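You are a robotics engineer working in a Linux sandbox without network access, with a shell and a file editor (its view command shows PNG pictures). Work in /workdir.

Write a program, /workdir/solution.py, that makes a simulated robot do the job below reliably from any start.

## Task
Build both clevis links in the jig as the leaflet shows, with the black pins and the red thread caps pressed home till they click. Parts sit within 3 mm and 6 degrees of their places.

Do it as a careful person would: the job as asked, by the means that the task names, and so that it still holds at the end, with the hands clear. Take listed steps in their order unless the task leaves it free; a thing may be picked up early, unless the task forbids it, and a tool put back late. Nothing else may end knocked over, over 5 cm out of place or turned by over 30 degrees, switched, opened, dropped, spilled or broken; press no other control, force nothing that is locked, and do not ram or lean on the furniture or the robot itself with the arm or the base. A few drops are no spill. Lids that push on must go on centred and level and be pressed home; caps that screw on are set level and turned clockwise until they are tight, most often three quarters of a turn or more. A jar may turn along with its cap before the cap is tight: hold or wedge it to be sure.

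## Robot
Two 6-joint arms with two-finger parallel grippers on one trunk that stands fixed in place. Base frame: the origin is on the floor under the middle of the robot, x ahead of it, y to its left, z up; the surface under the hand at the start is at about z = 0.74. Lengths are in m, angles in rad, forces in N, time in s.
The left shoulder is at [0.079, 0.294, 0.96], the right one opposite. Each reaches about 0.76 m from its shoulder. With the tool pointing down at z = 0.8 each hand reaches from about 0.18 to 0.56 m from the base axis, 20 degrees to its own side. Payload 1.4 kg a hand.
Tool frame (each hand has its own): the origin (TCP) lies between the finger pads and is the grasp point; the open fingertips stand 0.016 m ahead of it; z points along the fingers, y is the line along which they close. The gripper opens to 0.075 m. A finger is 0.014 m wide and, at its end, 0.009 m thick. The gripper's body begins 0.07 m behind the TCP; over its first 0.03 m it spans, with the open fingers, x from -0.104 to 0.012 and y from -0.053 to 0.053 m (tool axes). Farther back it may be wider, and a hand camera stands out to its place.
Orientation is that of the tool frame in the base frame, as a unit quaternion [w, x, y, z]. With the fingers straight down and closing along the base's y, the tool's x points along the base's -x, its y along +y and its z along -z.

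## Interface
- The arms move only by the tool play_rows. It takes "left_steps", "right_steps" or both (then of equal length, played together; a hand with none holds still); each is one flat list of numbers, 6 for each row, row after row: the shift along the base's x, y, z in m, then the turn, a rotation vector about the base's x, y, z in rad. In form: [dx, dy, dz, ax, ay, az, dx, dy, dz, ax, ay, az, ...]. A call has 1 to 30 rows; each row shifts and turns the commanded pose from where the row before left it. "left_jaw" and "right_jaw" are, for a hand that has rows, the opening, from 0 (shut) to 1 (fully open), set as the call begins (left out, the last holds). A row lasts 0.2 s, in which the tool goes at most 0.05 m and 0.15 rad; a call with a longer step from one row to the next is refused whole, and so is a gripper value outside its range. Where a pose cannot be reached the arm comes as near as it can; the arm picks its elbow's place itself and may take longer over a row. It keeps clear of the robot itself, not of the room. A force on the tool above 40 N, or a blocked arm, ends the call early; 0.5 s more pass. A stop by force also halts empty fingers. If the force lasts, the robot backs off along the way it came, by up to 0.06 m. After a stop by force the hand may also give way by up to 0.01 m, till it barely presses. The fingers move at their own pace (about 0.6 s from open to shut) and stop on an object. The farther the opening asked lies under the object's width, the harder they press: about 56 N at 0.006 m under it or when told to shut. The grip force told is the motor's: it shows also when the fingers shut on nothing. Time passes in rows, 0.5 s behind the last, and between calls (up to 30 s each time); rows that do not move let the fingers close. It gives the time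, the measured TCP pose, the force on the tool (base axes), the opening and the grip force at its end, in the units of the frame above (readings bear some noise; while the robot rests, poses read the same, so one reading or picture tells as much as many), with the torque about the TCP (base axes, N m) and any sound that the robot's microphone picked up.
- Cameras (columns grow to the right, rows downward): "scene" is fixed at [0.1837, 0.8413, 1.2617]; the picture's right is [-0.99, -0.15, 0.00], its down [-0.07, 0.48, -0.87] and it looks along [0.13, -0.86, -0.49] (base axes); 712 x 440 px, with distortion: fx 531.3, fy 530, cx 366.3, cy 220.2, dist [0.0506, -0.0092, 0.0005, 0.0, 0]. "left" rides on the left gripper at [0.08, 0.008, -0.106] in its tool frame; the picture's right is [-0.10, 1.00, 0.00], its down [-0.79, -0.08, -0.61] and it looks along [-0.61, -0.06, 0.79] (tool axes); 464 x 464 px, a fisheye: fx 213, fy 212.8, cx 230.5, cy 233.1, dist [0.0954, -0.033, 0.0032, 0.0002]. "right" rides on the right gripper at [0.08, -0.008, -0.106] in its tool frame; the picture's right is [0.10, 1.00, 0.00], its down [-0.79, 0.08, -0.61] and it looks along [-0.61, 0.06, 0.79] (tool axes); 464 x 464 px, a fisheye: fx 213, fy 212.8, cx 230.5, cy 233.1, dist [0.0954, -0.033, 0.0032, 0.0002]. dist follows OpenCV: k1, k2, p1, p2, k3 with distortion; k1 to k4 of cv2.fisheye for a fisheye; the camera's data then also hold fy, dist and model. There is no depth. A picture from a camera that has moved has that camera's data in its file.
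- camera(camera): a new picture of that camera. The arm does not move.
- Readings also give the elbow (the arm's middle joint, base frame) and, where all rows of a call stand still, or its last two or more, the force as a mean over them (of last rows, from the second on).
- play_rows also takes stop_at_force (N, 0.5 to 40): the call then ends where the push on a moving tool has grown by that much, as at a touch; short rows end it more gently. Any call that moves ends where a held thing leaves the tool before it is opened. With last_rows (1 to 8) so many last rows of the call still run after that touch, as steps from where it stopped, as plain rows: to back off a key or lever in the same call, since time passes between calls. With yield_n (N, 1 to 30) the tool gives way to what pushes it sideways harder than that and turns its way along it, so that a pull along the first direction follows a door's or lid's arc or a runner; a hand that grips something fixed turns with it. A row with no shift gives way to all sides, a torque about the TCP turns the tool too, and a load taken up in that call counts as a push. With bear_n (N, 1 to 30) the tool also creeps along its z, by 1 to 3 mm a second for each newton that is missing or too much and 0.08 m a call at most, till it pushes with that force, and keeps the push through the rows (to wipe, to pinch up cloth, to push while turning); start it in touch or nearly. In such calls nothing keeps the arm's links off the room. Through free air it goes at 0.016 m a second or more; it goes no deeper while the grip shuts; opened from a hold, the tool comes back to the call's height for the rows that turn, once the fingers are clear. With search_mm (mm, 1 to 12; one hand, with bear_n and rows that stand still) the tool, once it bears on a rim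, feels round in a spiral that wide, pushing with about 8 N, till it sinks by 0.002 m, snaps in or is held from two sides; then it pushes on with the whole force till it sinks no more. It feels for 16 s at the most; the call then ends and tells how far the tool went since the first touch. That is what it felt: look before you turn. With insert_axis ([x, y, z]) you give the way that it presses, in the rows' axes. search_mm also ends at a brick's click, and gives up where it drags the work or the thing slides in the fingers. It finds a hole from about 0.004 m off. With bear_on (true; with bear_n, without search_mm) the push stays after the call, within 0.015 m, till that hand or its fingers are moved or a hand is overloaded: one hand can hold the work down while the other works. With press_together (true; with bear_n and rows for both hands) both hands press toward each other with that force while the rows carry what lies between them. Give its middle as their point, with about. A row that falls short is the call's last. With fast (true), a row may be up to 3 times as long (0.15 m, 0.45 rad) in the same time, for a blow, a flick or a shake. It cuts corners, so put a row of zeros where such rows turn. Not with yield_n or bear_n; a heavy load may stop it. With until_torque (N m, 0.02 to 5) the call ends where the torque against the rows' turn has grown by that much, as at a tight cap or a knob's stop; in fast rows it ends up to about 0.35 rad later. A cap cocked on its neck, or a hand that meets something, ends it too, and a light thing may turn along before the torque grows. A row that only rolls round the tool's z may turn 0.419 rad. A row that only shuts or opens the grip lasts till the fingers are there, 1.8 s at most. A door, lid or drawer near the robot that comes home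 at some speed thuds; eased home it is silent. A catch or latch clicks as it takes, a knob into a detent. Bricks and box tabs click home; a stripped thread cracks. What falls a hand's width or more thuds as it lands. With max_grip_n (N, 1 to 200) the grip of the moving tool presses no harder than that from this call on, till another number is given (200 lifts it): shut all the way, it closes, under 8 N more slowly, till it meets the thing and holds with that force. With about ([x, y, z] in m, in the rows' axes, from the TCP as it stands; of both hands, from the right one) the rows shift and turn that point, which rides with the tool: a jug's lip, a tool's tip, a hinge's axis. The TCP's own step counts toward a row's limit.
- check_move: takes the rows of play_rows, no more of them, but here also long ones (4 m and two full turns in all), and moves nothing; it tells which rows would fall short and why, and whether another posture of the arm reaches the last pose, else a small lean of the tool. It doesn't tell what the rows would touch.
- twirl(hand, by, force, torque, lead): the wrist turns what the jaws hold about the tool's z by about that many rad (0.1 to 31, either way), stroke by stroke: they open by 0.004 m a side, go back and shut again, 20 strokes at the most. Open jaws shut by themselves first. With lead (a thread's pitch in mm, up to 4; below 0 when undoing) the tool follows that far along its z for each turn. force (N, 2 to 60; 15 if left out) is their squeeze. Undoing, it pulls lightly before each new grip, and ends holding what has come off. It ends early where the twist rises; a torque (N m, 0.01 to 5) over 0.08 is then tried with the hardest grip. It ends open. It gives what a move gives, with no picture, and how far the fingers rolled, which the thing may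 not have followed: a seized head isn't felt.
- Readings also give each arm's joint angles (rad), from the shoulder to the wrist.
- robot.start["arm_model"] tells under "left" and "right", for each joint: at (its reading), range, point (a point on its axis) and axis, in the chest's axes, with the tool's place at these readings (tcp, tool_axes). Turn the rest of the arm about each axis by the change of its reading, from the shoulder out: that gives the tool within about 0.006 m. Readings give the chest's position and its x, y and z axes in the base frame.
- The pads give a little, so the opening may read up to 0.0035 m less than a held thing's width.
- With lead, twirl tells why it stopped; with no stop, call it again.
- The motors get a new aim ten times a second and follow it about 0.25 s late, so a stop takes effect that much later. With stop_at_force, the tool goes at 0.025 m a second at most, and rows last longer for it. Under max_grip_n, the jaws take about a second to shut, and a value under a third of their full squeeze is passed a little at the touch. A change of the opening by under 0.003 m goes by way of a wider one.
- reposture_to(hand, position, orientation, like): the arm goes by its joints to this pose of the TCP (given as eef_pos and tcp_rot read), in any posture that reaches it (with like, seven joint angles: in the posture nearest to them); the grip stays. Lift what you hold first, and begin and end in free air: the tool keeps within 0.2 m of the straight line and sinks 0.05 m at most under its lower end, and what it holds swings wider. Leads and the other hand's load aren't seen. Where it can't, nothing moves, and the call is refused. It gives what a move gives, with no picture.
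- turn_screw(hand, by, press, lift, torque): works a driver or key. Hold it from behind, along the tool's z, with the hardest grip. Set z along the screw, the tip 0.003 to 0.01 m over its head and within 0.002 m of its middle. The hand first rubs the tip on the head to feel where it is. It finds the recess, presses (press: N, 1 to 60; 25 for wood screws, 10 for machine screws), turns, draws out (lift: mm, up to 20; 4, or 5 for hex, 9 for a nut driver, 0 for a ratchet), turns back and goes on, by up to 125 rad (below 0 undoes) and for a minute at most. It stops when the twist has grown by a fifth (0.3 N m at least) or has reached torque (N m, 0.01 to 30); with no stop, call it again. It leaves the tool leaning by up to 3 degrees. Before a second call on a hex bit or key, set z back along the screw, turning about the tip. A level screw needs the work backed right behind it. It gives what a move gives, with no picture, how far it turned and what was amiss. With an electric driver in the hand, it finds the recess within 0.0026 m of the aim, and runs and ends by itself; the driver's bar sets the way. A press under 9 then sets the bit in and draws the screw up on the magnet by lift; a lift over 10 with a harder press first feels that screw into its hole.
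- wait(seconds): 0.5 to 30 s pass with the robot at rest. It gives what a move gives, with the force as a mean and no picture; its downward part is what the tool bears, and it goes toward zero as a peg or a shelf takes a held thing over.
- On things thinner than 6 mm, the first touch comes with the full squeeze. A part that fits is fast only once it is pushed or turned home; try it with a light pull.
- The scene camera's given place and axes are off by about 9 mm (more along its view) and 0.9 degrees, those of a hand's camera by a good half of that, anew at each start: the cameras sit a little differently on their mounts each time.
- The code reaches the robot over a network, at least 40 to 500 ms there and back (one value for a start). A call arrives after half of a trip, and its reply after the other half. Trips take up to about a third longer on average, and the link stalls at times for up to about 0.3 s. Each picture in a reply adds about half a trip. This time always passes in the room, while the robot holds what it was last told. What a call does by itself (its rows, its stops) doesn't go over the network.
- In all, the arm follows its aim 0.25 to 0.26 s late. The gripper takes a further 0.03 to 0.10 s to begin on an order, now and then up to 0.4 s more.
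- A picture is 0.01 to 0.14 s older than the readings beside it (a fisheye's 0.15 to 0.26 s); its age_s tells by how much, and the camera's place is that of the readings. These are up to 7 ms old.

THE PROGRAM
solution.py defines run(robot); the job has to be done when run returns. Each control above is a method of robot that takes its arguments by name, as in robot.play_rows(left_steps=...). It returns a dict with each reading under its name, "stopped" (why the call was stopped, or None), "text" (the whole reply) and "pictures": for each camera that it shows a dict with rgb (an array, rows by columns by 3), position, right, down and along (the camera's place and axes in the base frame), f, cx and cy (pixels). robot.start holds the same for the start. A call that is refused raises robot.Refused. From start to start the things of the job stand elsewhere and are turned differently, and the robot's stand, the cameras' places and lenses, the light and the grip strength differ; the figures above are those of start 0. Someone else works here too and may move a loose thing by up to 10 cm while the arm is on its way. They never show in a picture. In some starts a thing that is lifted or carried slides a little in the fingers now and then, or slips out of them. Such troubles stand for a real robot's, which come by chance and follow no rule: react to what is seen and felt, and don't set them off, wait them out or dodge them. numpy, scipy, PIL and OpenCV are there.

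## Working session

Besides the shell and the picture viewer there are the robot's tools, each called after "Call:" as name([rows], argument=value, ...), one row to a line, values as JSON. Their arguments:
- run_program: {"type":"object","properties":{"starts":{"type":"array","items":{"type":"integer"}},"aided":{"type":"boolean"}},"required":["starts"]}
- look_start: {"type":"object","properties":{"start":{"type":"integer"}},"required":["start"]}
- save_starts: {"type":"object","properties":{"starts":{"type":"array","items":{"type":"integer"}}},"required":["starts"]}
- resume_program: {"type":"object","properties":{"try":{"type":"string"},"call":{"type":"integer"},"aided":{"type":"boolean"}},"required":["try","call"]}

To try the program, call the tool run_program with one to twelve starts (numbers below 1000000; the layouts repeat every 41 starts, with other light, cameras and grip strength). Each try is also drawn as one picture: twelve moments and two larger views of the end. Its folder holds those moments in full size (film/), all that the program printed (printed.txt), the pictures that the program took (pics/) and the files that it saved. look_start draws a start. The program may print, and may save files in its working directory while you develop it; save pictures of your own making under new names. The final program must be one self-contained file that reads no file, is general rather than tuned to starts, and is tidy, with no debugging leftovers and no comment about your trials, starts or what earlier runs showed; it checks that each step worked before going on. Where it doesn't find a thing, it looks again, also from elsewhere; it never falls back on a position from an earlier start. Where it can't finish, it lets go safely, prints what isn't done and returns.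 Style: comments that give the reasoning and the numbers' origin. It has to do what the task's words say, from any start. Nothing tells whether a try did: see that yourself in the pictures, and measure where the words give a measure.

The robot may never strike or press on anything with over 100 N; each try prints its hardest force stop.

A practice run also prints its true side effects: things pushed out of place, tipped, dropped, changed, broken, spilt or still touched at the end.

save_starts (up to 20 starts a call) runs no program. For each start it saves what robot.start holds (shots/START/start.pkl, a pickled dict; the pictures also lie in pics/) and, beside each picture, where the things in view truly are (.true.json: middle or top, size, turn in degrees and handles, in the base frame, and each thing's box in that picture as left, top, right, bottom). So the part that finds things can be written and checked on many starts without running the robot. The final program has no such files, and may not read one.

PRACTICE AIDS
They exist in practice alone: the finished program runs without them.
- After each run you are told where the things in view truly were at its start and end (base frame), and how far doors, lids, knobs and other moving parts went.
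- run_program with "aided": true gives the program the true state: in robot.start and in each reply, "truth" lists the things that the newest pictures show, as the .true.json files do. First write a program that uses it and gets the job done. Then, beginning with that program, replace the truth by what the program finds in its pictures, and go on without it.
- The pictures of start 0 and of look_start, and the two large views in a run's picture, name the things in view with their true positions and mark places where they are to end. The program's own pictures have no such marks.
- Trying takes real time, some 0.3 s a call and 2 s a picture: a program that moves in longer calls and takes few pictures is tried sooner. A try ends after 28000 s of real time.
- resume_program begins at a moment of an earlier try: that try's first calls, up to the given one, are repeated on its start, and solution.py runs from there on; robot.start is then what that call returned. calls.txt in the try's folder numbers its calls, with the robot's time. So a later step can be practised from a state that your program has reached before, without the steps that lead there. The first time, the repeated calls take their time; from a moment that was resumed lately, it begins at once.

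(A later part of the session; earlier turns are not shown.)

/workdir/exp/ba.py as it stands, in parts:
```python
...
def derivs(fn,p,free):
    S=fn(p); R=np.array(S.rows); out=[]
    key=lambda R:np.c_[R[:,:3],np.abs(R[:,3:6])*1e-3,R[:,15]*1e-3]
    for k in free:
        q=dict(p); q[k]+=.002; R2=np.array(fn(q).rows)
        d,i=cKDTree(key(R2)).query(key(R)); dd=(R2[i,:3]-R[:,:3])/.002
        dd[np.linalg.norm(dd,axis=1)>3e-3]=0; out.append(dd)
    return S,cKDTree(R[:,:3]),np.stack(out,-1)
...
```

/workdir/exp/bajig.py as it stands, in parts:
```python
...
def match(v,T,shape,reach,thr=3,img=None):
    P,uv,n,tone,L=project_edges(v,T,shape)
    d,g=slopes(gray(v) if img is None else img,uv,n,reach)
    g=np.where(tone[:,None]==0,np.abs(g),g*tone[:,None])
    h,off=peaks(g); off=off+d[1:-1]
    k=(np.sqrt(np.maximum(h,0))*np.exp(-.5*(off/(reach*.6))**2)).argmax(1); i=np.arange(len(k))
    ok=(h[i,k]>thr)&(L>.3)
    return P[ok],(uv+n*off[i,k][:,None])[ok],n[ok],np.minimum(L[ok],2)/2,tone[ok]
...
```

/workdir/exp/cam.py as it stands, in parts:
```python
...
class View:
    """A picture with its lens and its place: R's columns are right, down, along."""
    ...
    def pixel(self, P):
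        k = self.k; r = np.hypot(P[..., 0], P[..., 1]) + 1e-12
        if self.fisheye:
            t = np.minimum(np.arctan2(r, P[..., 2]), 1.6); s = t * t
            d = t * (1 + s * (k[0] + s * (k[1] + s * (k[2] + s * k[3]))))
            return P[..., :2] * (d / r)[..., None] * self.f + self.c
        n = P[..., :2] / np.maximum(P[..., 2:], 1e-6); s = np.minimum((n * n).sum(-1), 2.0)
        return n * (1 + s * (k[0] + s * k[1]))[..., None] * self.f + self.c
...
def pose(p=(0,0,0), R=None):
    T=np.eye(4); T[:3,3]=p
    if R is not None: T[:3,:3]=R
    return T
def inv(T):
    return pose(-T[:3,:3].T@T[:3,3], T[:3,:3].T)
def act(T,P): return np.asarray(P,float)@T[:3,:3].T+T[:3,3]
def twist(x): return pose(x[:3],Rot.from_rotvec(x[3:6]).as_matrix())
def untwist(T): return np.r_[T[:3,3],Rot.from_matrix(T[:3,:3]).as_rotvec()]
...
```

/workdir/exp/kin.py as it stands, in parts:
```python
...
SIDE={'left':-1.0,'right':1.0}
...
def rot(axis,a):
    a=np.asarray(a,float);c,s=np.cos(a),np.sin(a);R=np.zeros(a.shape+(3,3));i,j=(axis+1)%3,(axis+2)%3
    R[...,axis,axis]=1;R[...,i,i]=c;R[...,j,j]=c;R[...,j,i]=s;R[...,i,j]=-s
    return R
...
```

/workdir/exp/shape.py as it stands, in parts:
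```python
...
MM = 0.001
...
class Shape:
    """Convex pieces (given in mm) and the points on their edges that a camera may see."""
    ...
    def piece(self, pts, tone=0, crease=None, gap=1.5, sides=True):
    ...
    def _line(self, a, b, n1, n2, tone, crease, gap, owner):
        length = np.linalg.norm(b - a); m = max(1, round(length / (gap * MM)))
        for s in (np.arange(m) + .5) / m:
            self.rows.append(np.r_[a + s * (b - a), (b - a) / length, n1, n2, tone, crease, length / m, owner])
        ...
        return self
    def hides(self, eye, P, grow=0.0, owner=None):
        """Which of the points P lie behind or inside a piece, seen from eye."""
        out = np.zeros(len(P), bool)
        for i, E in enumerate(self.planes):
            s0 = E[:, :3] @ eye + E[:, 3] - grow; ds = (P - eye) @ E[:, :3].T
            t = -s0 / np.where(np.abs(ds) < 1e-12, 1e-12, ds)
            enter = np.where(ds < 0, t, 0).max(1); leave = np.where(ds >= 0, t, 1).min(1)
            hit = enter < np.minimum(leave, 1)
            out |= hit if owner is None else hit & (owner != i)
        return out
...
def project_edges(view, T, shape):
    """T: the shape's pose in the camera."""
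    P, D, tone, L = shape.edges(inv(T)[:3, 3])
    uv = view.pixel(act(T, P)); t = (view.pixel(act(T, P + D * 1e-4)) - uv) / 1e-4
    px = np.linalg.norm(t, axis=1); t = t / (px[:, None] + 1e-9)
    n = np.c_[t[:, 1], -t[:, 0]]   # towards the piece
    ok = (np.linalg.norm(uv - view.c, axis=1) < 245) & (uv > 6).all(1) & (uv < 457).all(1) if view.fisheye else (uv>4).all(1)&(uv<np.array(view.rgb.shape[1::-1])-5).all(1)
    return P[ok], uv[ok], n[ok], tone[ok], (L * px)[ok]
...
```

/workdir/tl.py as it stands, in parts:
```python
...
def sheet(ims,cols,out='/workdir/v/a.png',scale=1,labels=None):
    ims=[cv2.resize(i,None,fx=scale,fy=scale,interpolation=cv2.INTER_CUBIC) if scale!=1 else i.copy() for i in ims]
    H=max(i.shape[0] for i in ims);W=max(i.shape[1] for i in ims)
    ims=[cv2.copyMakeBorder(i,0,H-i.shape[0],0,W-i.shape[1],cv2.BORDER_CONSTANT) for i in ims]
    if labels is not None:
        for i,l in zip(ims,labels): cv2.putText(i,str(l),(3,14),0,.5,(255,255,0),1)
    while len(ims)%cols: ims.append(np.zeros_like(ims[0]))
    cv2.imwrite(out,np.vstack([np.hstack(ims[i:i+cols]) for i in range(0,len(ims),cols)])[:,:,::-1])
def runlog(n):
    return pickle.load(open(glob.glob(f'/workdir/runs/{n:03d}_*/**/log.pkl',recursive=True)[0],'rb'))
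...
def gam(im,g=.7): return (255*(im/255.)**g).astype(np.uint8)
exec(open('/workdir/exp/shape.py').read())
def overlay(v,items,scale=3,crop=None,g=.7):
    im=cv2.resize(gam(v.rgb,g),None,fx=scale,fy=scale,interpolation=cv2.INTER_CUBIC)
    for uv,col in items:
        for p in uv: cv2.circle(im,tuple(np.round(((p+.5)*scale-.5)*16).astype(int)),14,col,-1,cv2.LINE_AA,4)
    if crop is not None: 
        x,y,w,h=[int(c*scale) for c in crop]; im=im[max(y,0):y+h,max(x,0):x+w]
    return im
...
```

View /workdir/v/a.png

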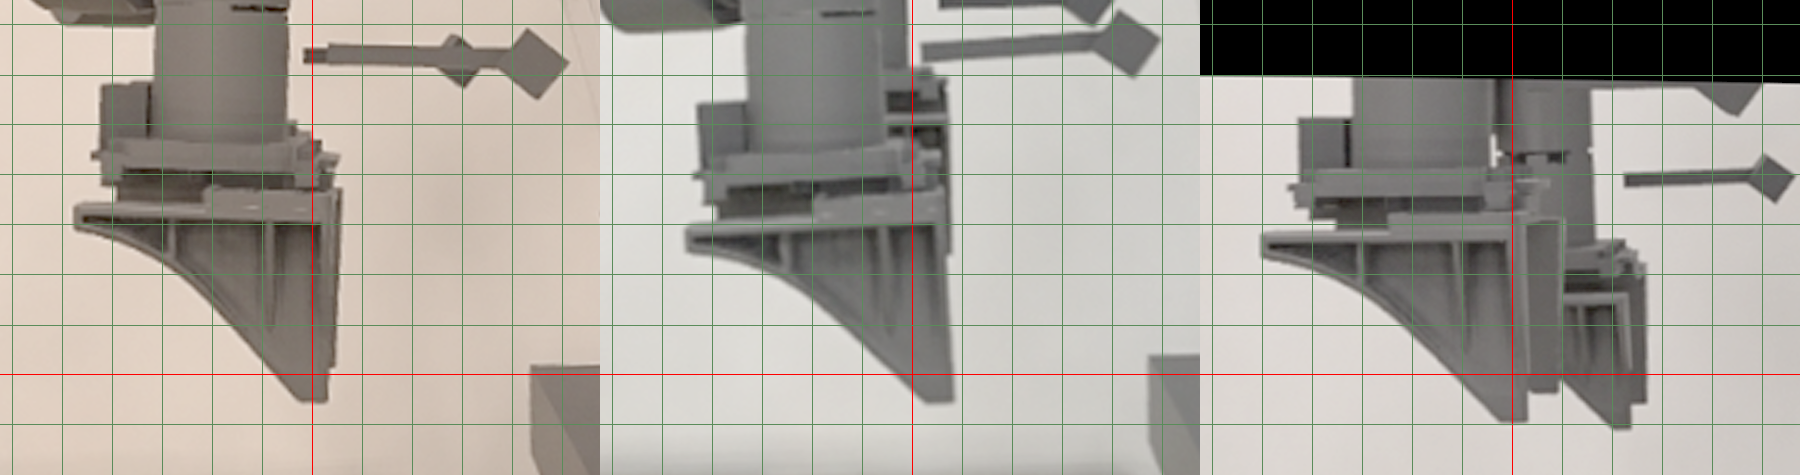

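```bash
cd /workdir && cat >> exp/cam.py <<'EOF'
def NOM(h):
    sg=SIDE[h];a=np.radians(5.7)*sg
    return pose([.08,-sg*.008,-.106],rot(2,-a)@np.array([[0,1,0],[-.7918,0,-.6108],[-.6108,0,.7918]]).T)
EOF
cat > exp/bafin.py <<'EOF'
from ba import *
def finger(p,s,w=0):
    S=Shape()
    def lev(k): 
        z=p['z%d'%k];return [(p['f%d'%k],s*(w+p['i%d'%k]),z),(p['f%d'%k],s*(w+p['t%d'%k]),z),(p['b%d'%k],s*(w+p['j%d'%k]),z),(p['b%d'%k],s*(w+p['u%d'%k]),z)]
    for k in range(3): S.piece(lev(k)+lev(k+1),-1,gap=1.0)
    return S
p=dict(z0=16,f0=6,b0=-5,i0=0,j0=0,t0=1.3,u0=1.3, z1=-3,f1=6,b1=-23,i1=0,j1=0,t1=5.5,u1=4, z2=-42,f2=6,b2=-65,i2=1.5,j2=1.5,t2=21,u2=10, z3=-55,f3=6,b3=-95,i3=2,j3=2,t3=21,u3=10)
free=['b0','t0','z1','t1','b1','z2','t2','t3','b2','j2','f2','f3']
L=runlog(7);D=[d for d in L if 'pic' in d][:14]
V=[View(d['pic']) for d in D];W=[d[d['cam']+'_gripper_width'] for d in D];G=[0]*7+[1]*7
C=[inv(NOM('left')),inv(NOM('right'))]
for it,reach in enumerate([14,14,10,10,8,6,4,4,3,3,2,2,2,2,2,2]):
    fr=free if it>2 else []
    N=len(fr)+12;H=np.diag([.02]*len(fr)+[.01,.01,.01,.05,.05,.05]*2);g=np.zeros(N);rs=[]
    for k,h in enumerate(('left','right')): g[len(fr)+6*k+3:][:3]=untwist(NOM(h)@C[k])[3:]*1000*.05
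    for s in (1,-1):
        S,tree,dP=derivs(lambda p:finger(p,s),p,fr or ['t0'])
        for v,w,k in zip(V,W,G):
            T=C[k]@pose([0,s*w/2,0]);P,m,n,wt,_=match(v,T,S,reach,6)
            ok=(P[:,2]>-.05)&(P[:,0]>-.045)&((w>.005)|(np.abs(P[:,1])>.001));P,m,n,wt=P[ok],m[ok],n[ok],wt[ok]
            f=lambda C,P:((v.pixel(act(C@pose([0,s*w/2,0]),P))-m)*n).sum(1)
            r=f(C[k],P);J=np.zeros((len(r),N));idx=tree.query(P)[1]
            for a in range(len(fr)): J[:,a]=(f(C[k],P+dP[idx,:,a]*.01)-r)/.01
            for a in range(6): J[:,len(fr)+6*k+a]=(f(C[k]@twist(np.eye(6)[a]*1e-5),P)-r)/.01
            wt=wt/(1+(r/(.25*reach))**2)*.1;H+=J.T@(J*wt[:,None]);g+=J.T@(wt*r);rs.append(r)
    x=-np.linalg.solve(H,g)
    for a,k in enumerate(fr): p[k]+=x[a]
    p['u0']=p['t0']
    for k in (0,1): C[k]=C[k]@twist(x[len(fr)+6*k:][:6]*1e-3)
print(np.median(np.abs(np.concatenate(rs))),{k:round(float(v),2) for k,v in p.items()})
for k,h in enumerate(('left','right')): x=untwist(NOM(h)@C[k]);print(x[:3]*1000,np.degrees(x[3:]))
sheet([overlay(V[i],[(project_edges(V[i],C[G[i]]@pose([0,s*W[i]/2,0]),finger(p,s))[1],(255,0,0)) for s in (1,-1)],3,(80,195,310,130),.5) for i in (0,4,7,13)],2)
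EOF
cd exp; time python3 bafin.py
```

```text
0.26425868912404005 {'z0': 16.0, 'f0': 6.0, 'b0': -1.39, 'i0': 0.0, 'j0': 0.0, 't0': 3.49, 'u0': 3.49, 'z1': 14.9, 'f1': 6.0, 'b1': -8.68, 'i1': 0.0, 'j1': 0.0, 't1': -0.03, 'u1': 4.0, 'z2': -21.42, 'f2': 6.09, 'b2': -39.2, 'i2': 1.5, 'j2': 1.55, 't2': 11.62, 'u2': 10.0, 'z3': -55.0, 'f3': 5.61, 'b3': -95.0, 'i3': 2.0, 'j3': 2.0, 't3': 26.16, 'u3': 10.0}
[-1.68 -1.95 -0.35] [0.12 0.   0.09]
[ 0.71 -3.23 -3.2 ] [ 0.13 -0.02  0.09]
real	0m16.746s
user	0m16.598s
sys	0m0.452s
```

View /workdir/v/a.png

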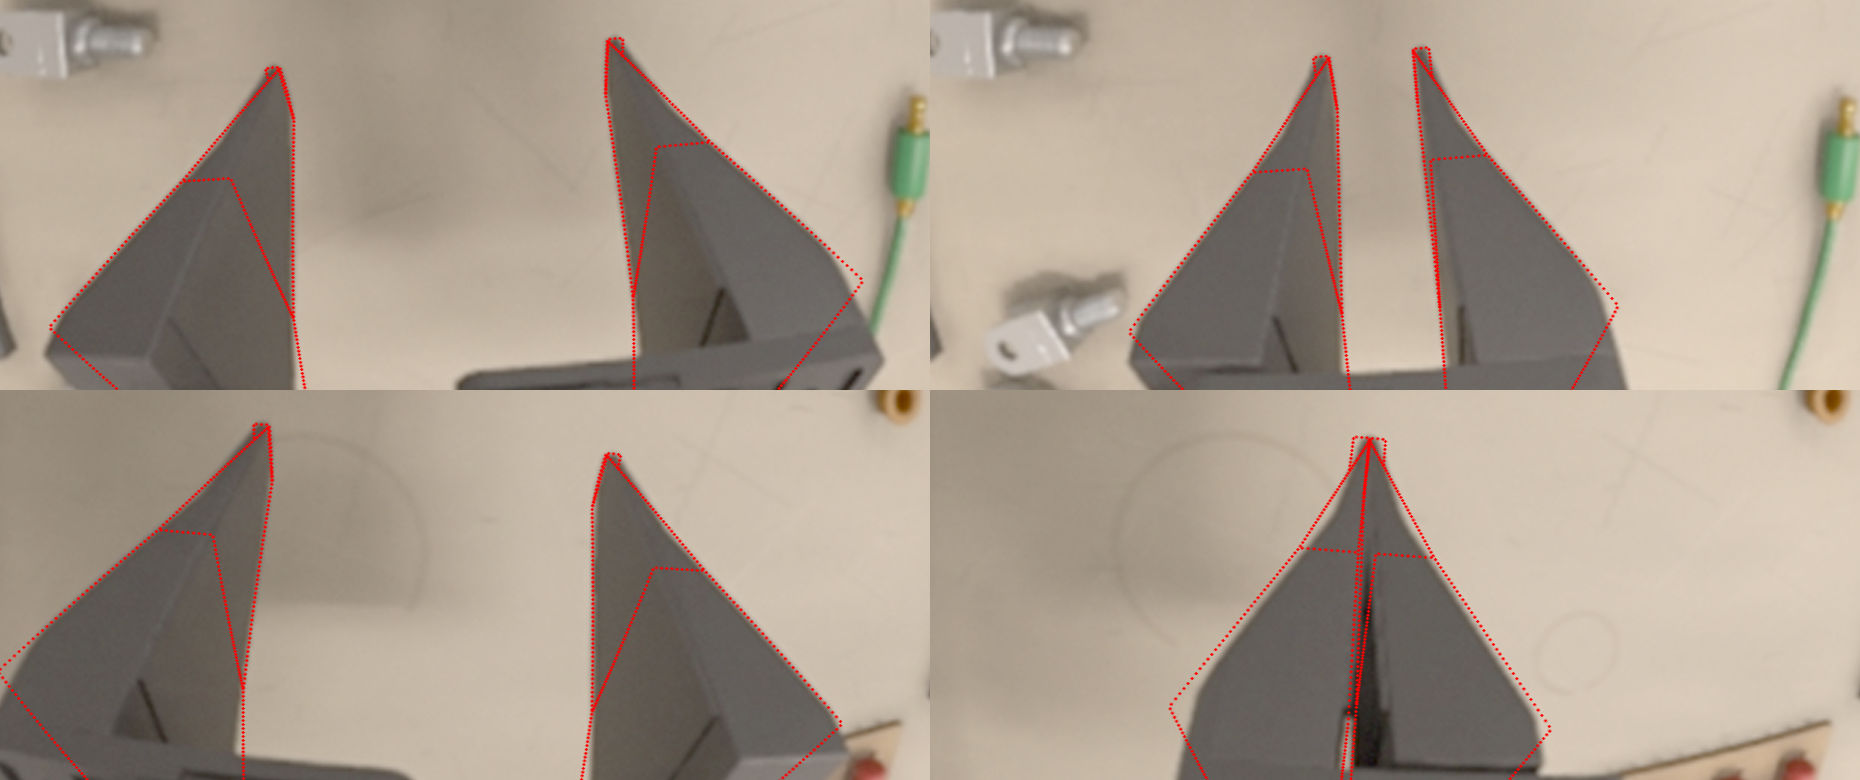

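```bash
cd /workdir && python3 - <<'EOF'
s=open('exp/shape.py').read()
s=s.replace("    def hides(self","""    def wire(self, pts, facing, tone, gap=1.0):
        pts = np.asarray(pts, float) * MM
        for a, b in zip(pts, pts[1:]):
            self._line(a, b, facing, np.zeros(3), tone, np.nan, gap, -1)
        return self
    def hides(self""")
open('exp/shape.py','w').write(s)
s=open('exp/bafin.py').read()
a=s.index('def finger');b=s.index('L=runlog')
s=s[:a]+'''ZO=[-44,-30,-15,-2,15.5];ZI=[15,5,-10,-25]
def finger(p,s,w=0):
    pts=[(p['f%d'%k],s*p['t%d'%k],z) for k,z in enumerate(ZO)]+[(6,s*.6,16),(5.5,0,16),(p['c'],0,16)]+[(p['b%d'%k],s*p['j%d'%k],z) for k,z in enumerate(ZI)]
    return Shape().wire(pts[::-s],[.6,0,-.8],-1)
p=dict(t0=21,t1=15,t2=9.5,t3=5,t4=1.4,c=-4,b0=-6,b1=-15,b2=-28,b3=-43,j0=0,j1=0,j2=0,j3=0,f0=6,f1=6,f2=6,f3=6,f4=6)
free=['t0','t1','t2','t3','t4','b0','b1','b2','b3','j1','j2','j3','f0','f1','f2','f3']
'''+s[b:]
s=s.replace("    p['u0']=p['t0']\n","").replace("it>2","it>3")
open('exp/bafin.py','w').write(s)
EOF
cd exp; time python3 bafin.py
```

```text
0.20258859300028595 {'t0': 18.85, 't1': 10.72, 't2': 11.13, 't3': 11.07, 't4': 11.14, 'c': -4.0, 'b0': 0.07, 'b1': 0.58, 'b2': -25.43, 'b3': -41.67, 'j0': 0.0, 'j1': 0.78, 'j2': -0.34, 'j3': -1.56, 'f0': 5.14, 'f1': 5.52, 'f2': 12.61, 'f3': -9.36, 'f4': 6.0}
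[-16.07   9.    -3.44] [-0. -0.  0.]
[-4.97  7.53  4.72] [ 0.    0.   -0.01]
real	0m6.821s
user	0m6.770s
sys	0m0.284s
```

View /workdir/v/a.png

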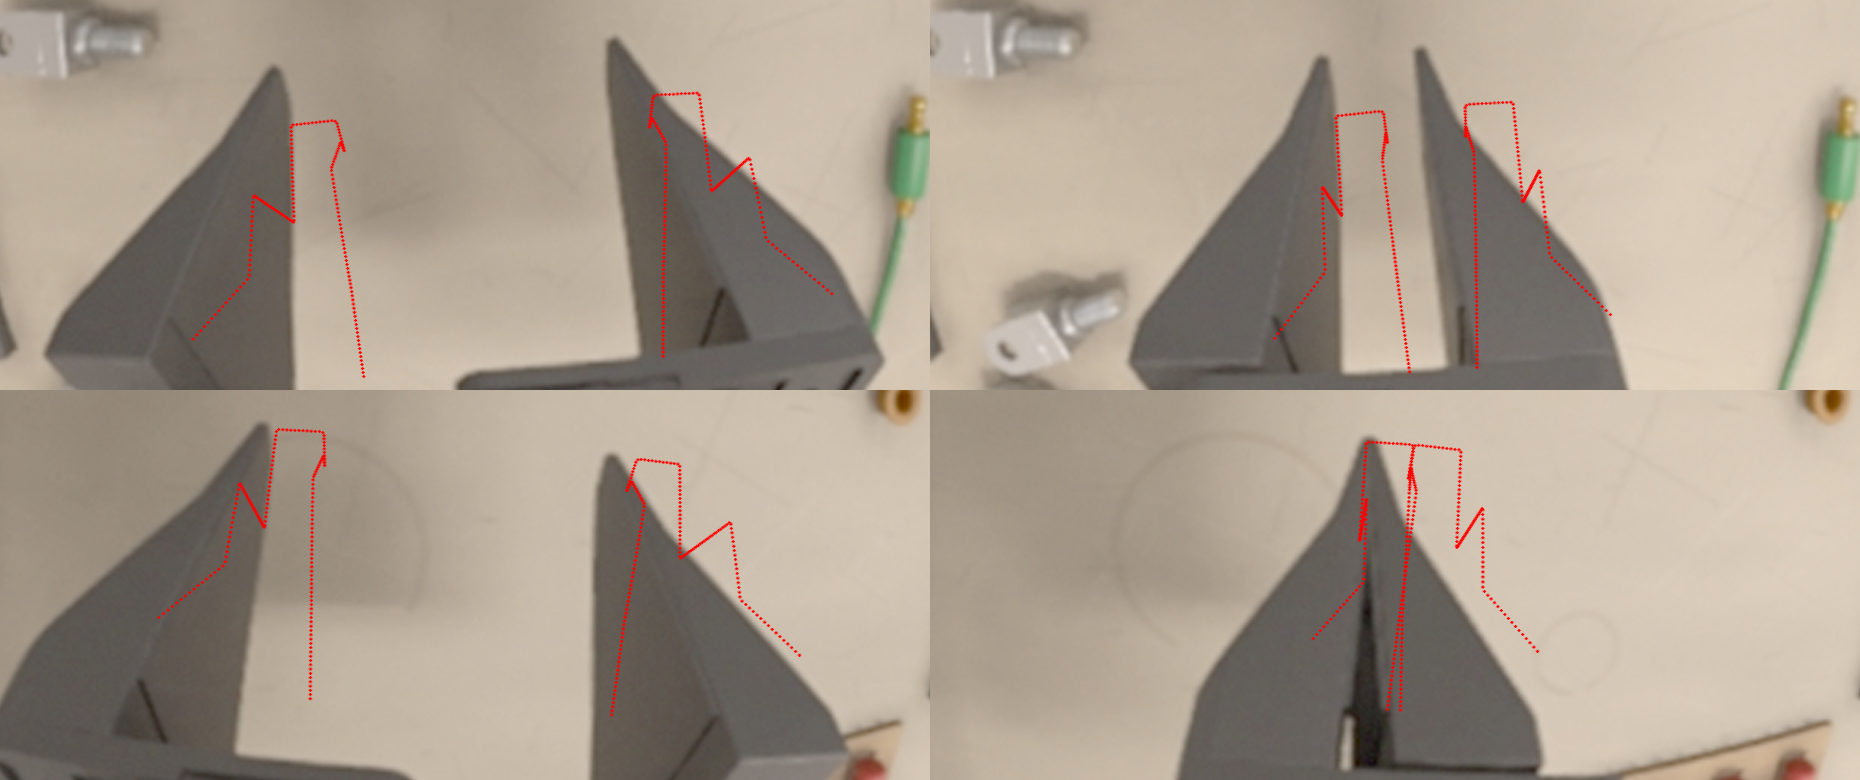

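```bash
cd /workdir/exp && sed -i 's/pts\[::-s\]/pts[::s]/' bafin.py && python3 bafin.py
```

```text
0.13110057538262535 {'t0': 21.32, 't1': 15.69, 't2': 8.16, 't3': 6.04, 't4': 2.71, 'c': -4.0, 'b0': -5.37, 'b1': -16.5, 'b2': -29.35, 'b3': -42.67, 'j0': 0.0, 'j1': 0.19, 'j2': 0.92, 'j3': 1.89, 'f0': 5.67, 'f1': 5.52, 'f2': 6.77, 'f3': 5.35, 'f4': 6.0}
[-1.54 -1.97 -0.24] [0.13 0.01 0.07]
[ 0.84 -3.24 -3.1 ] [ 0.1  -0.01  0.1 ]
```

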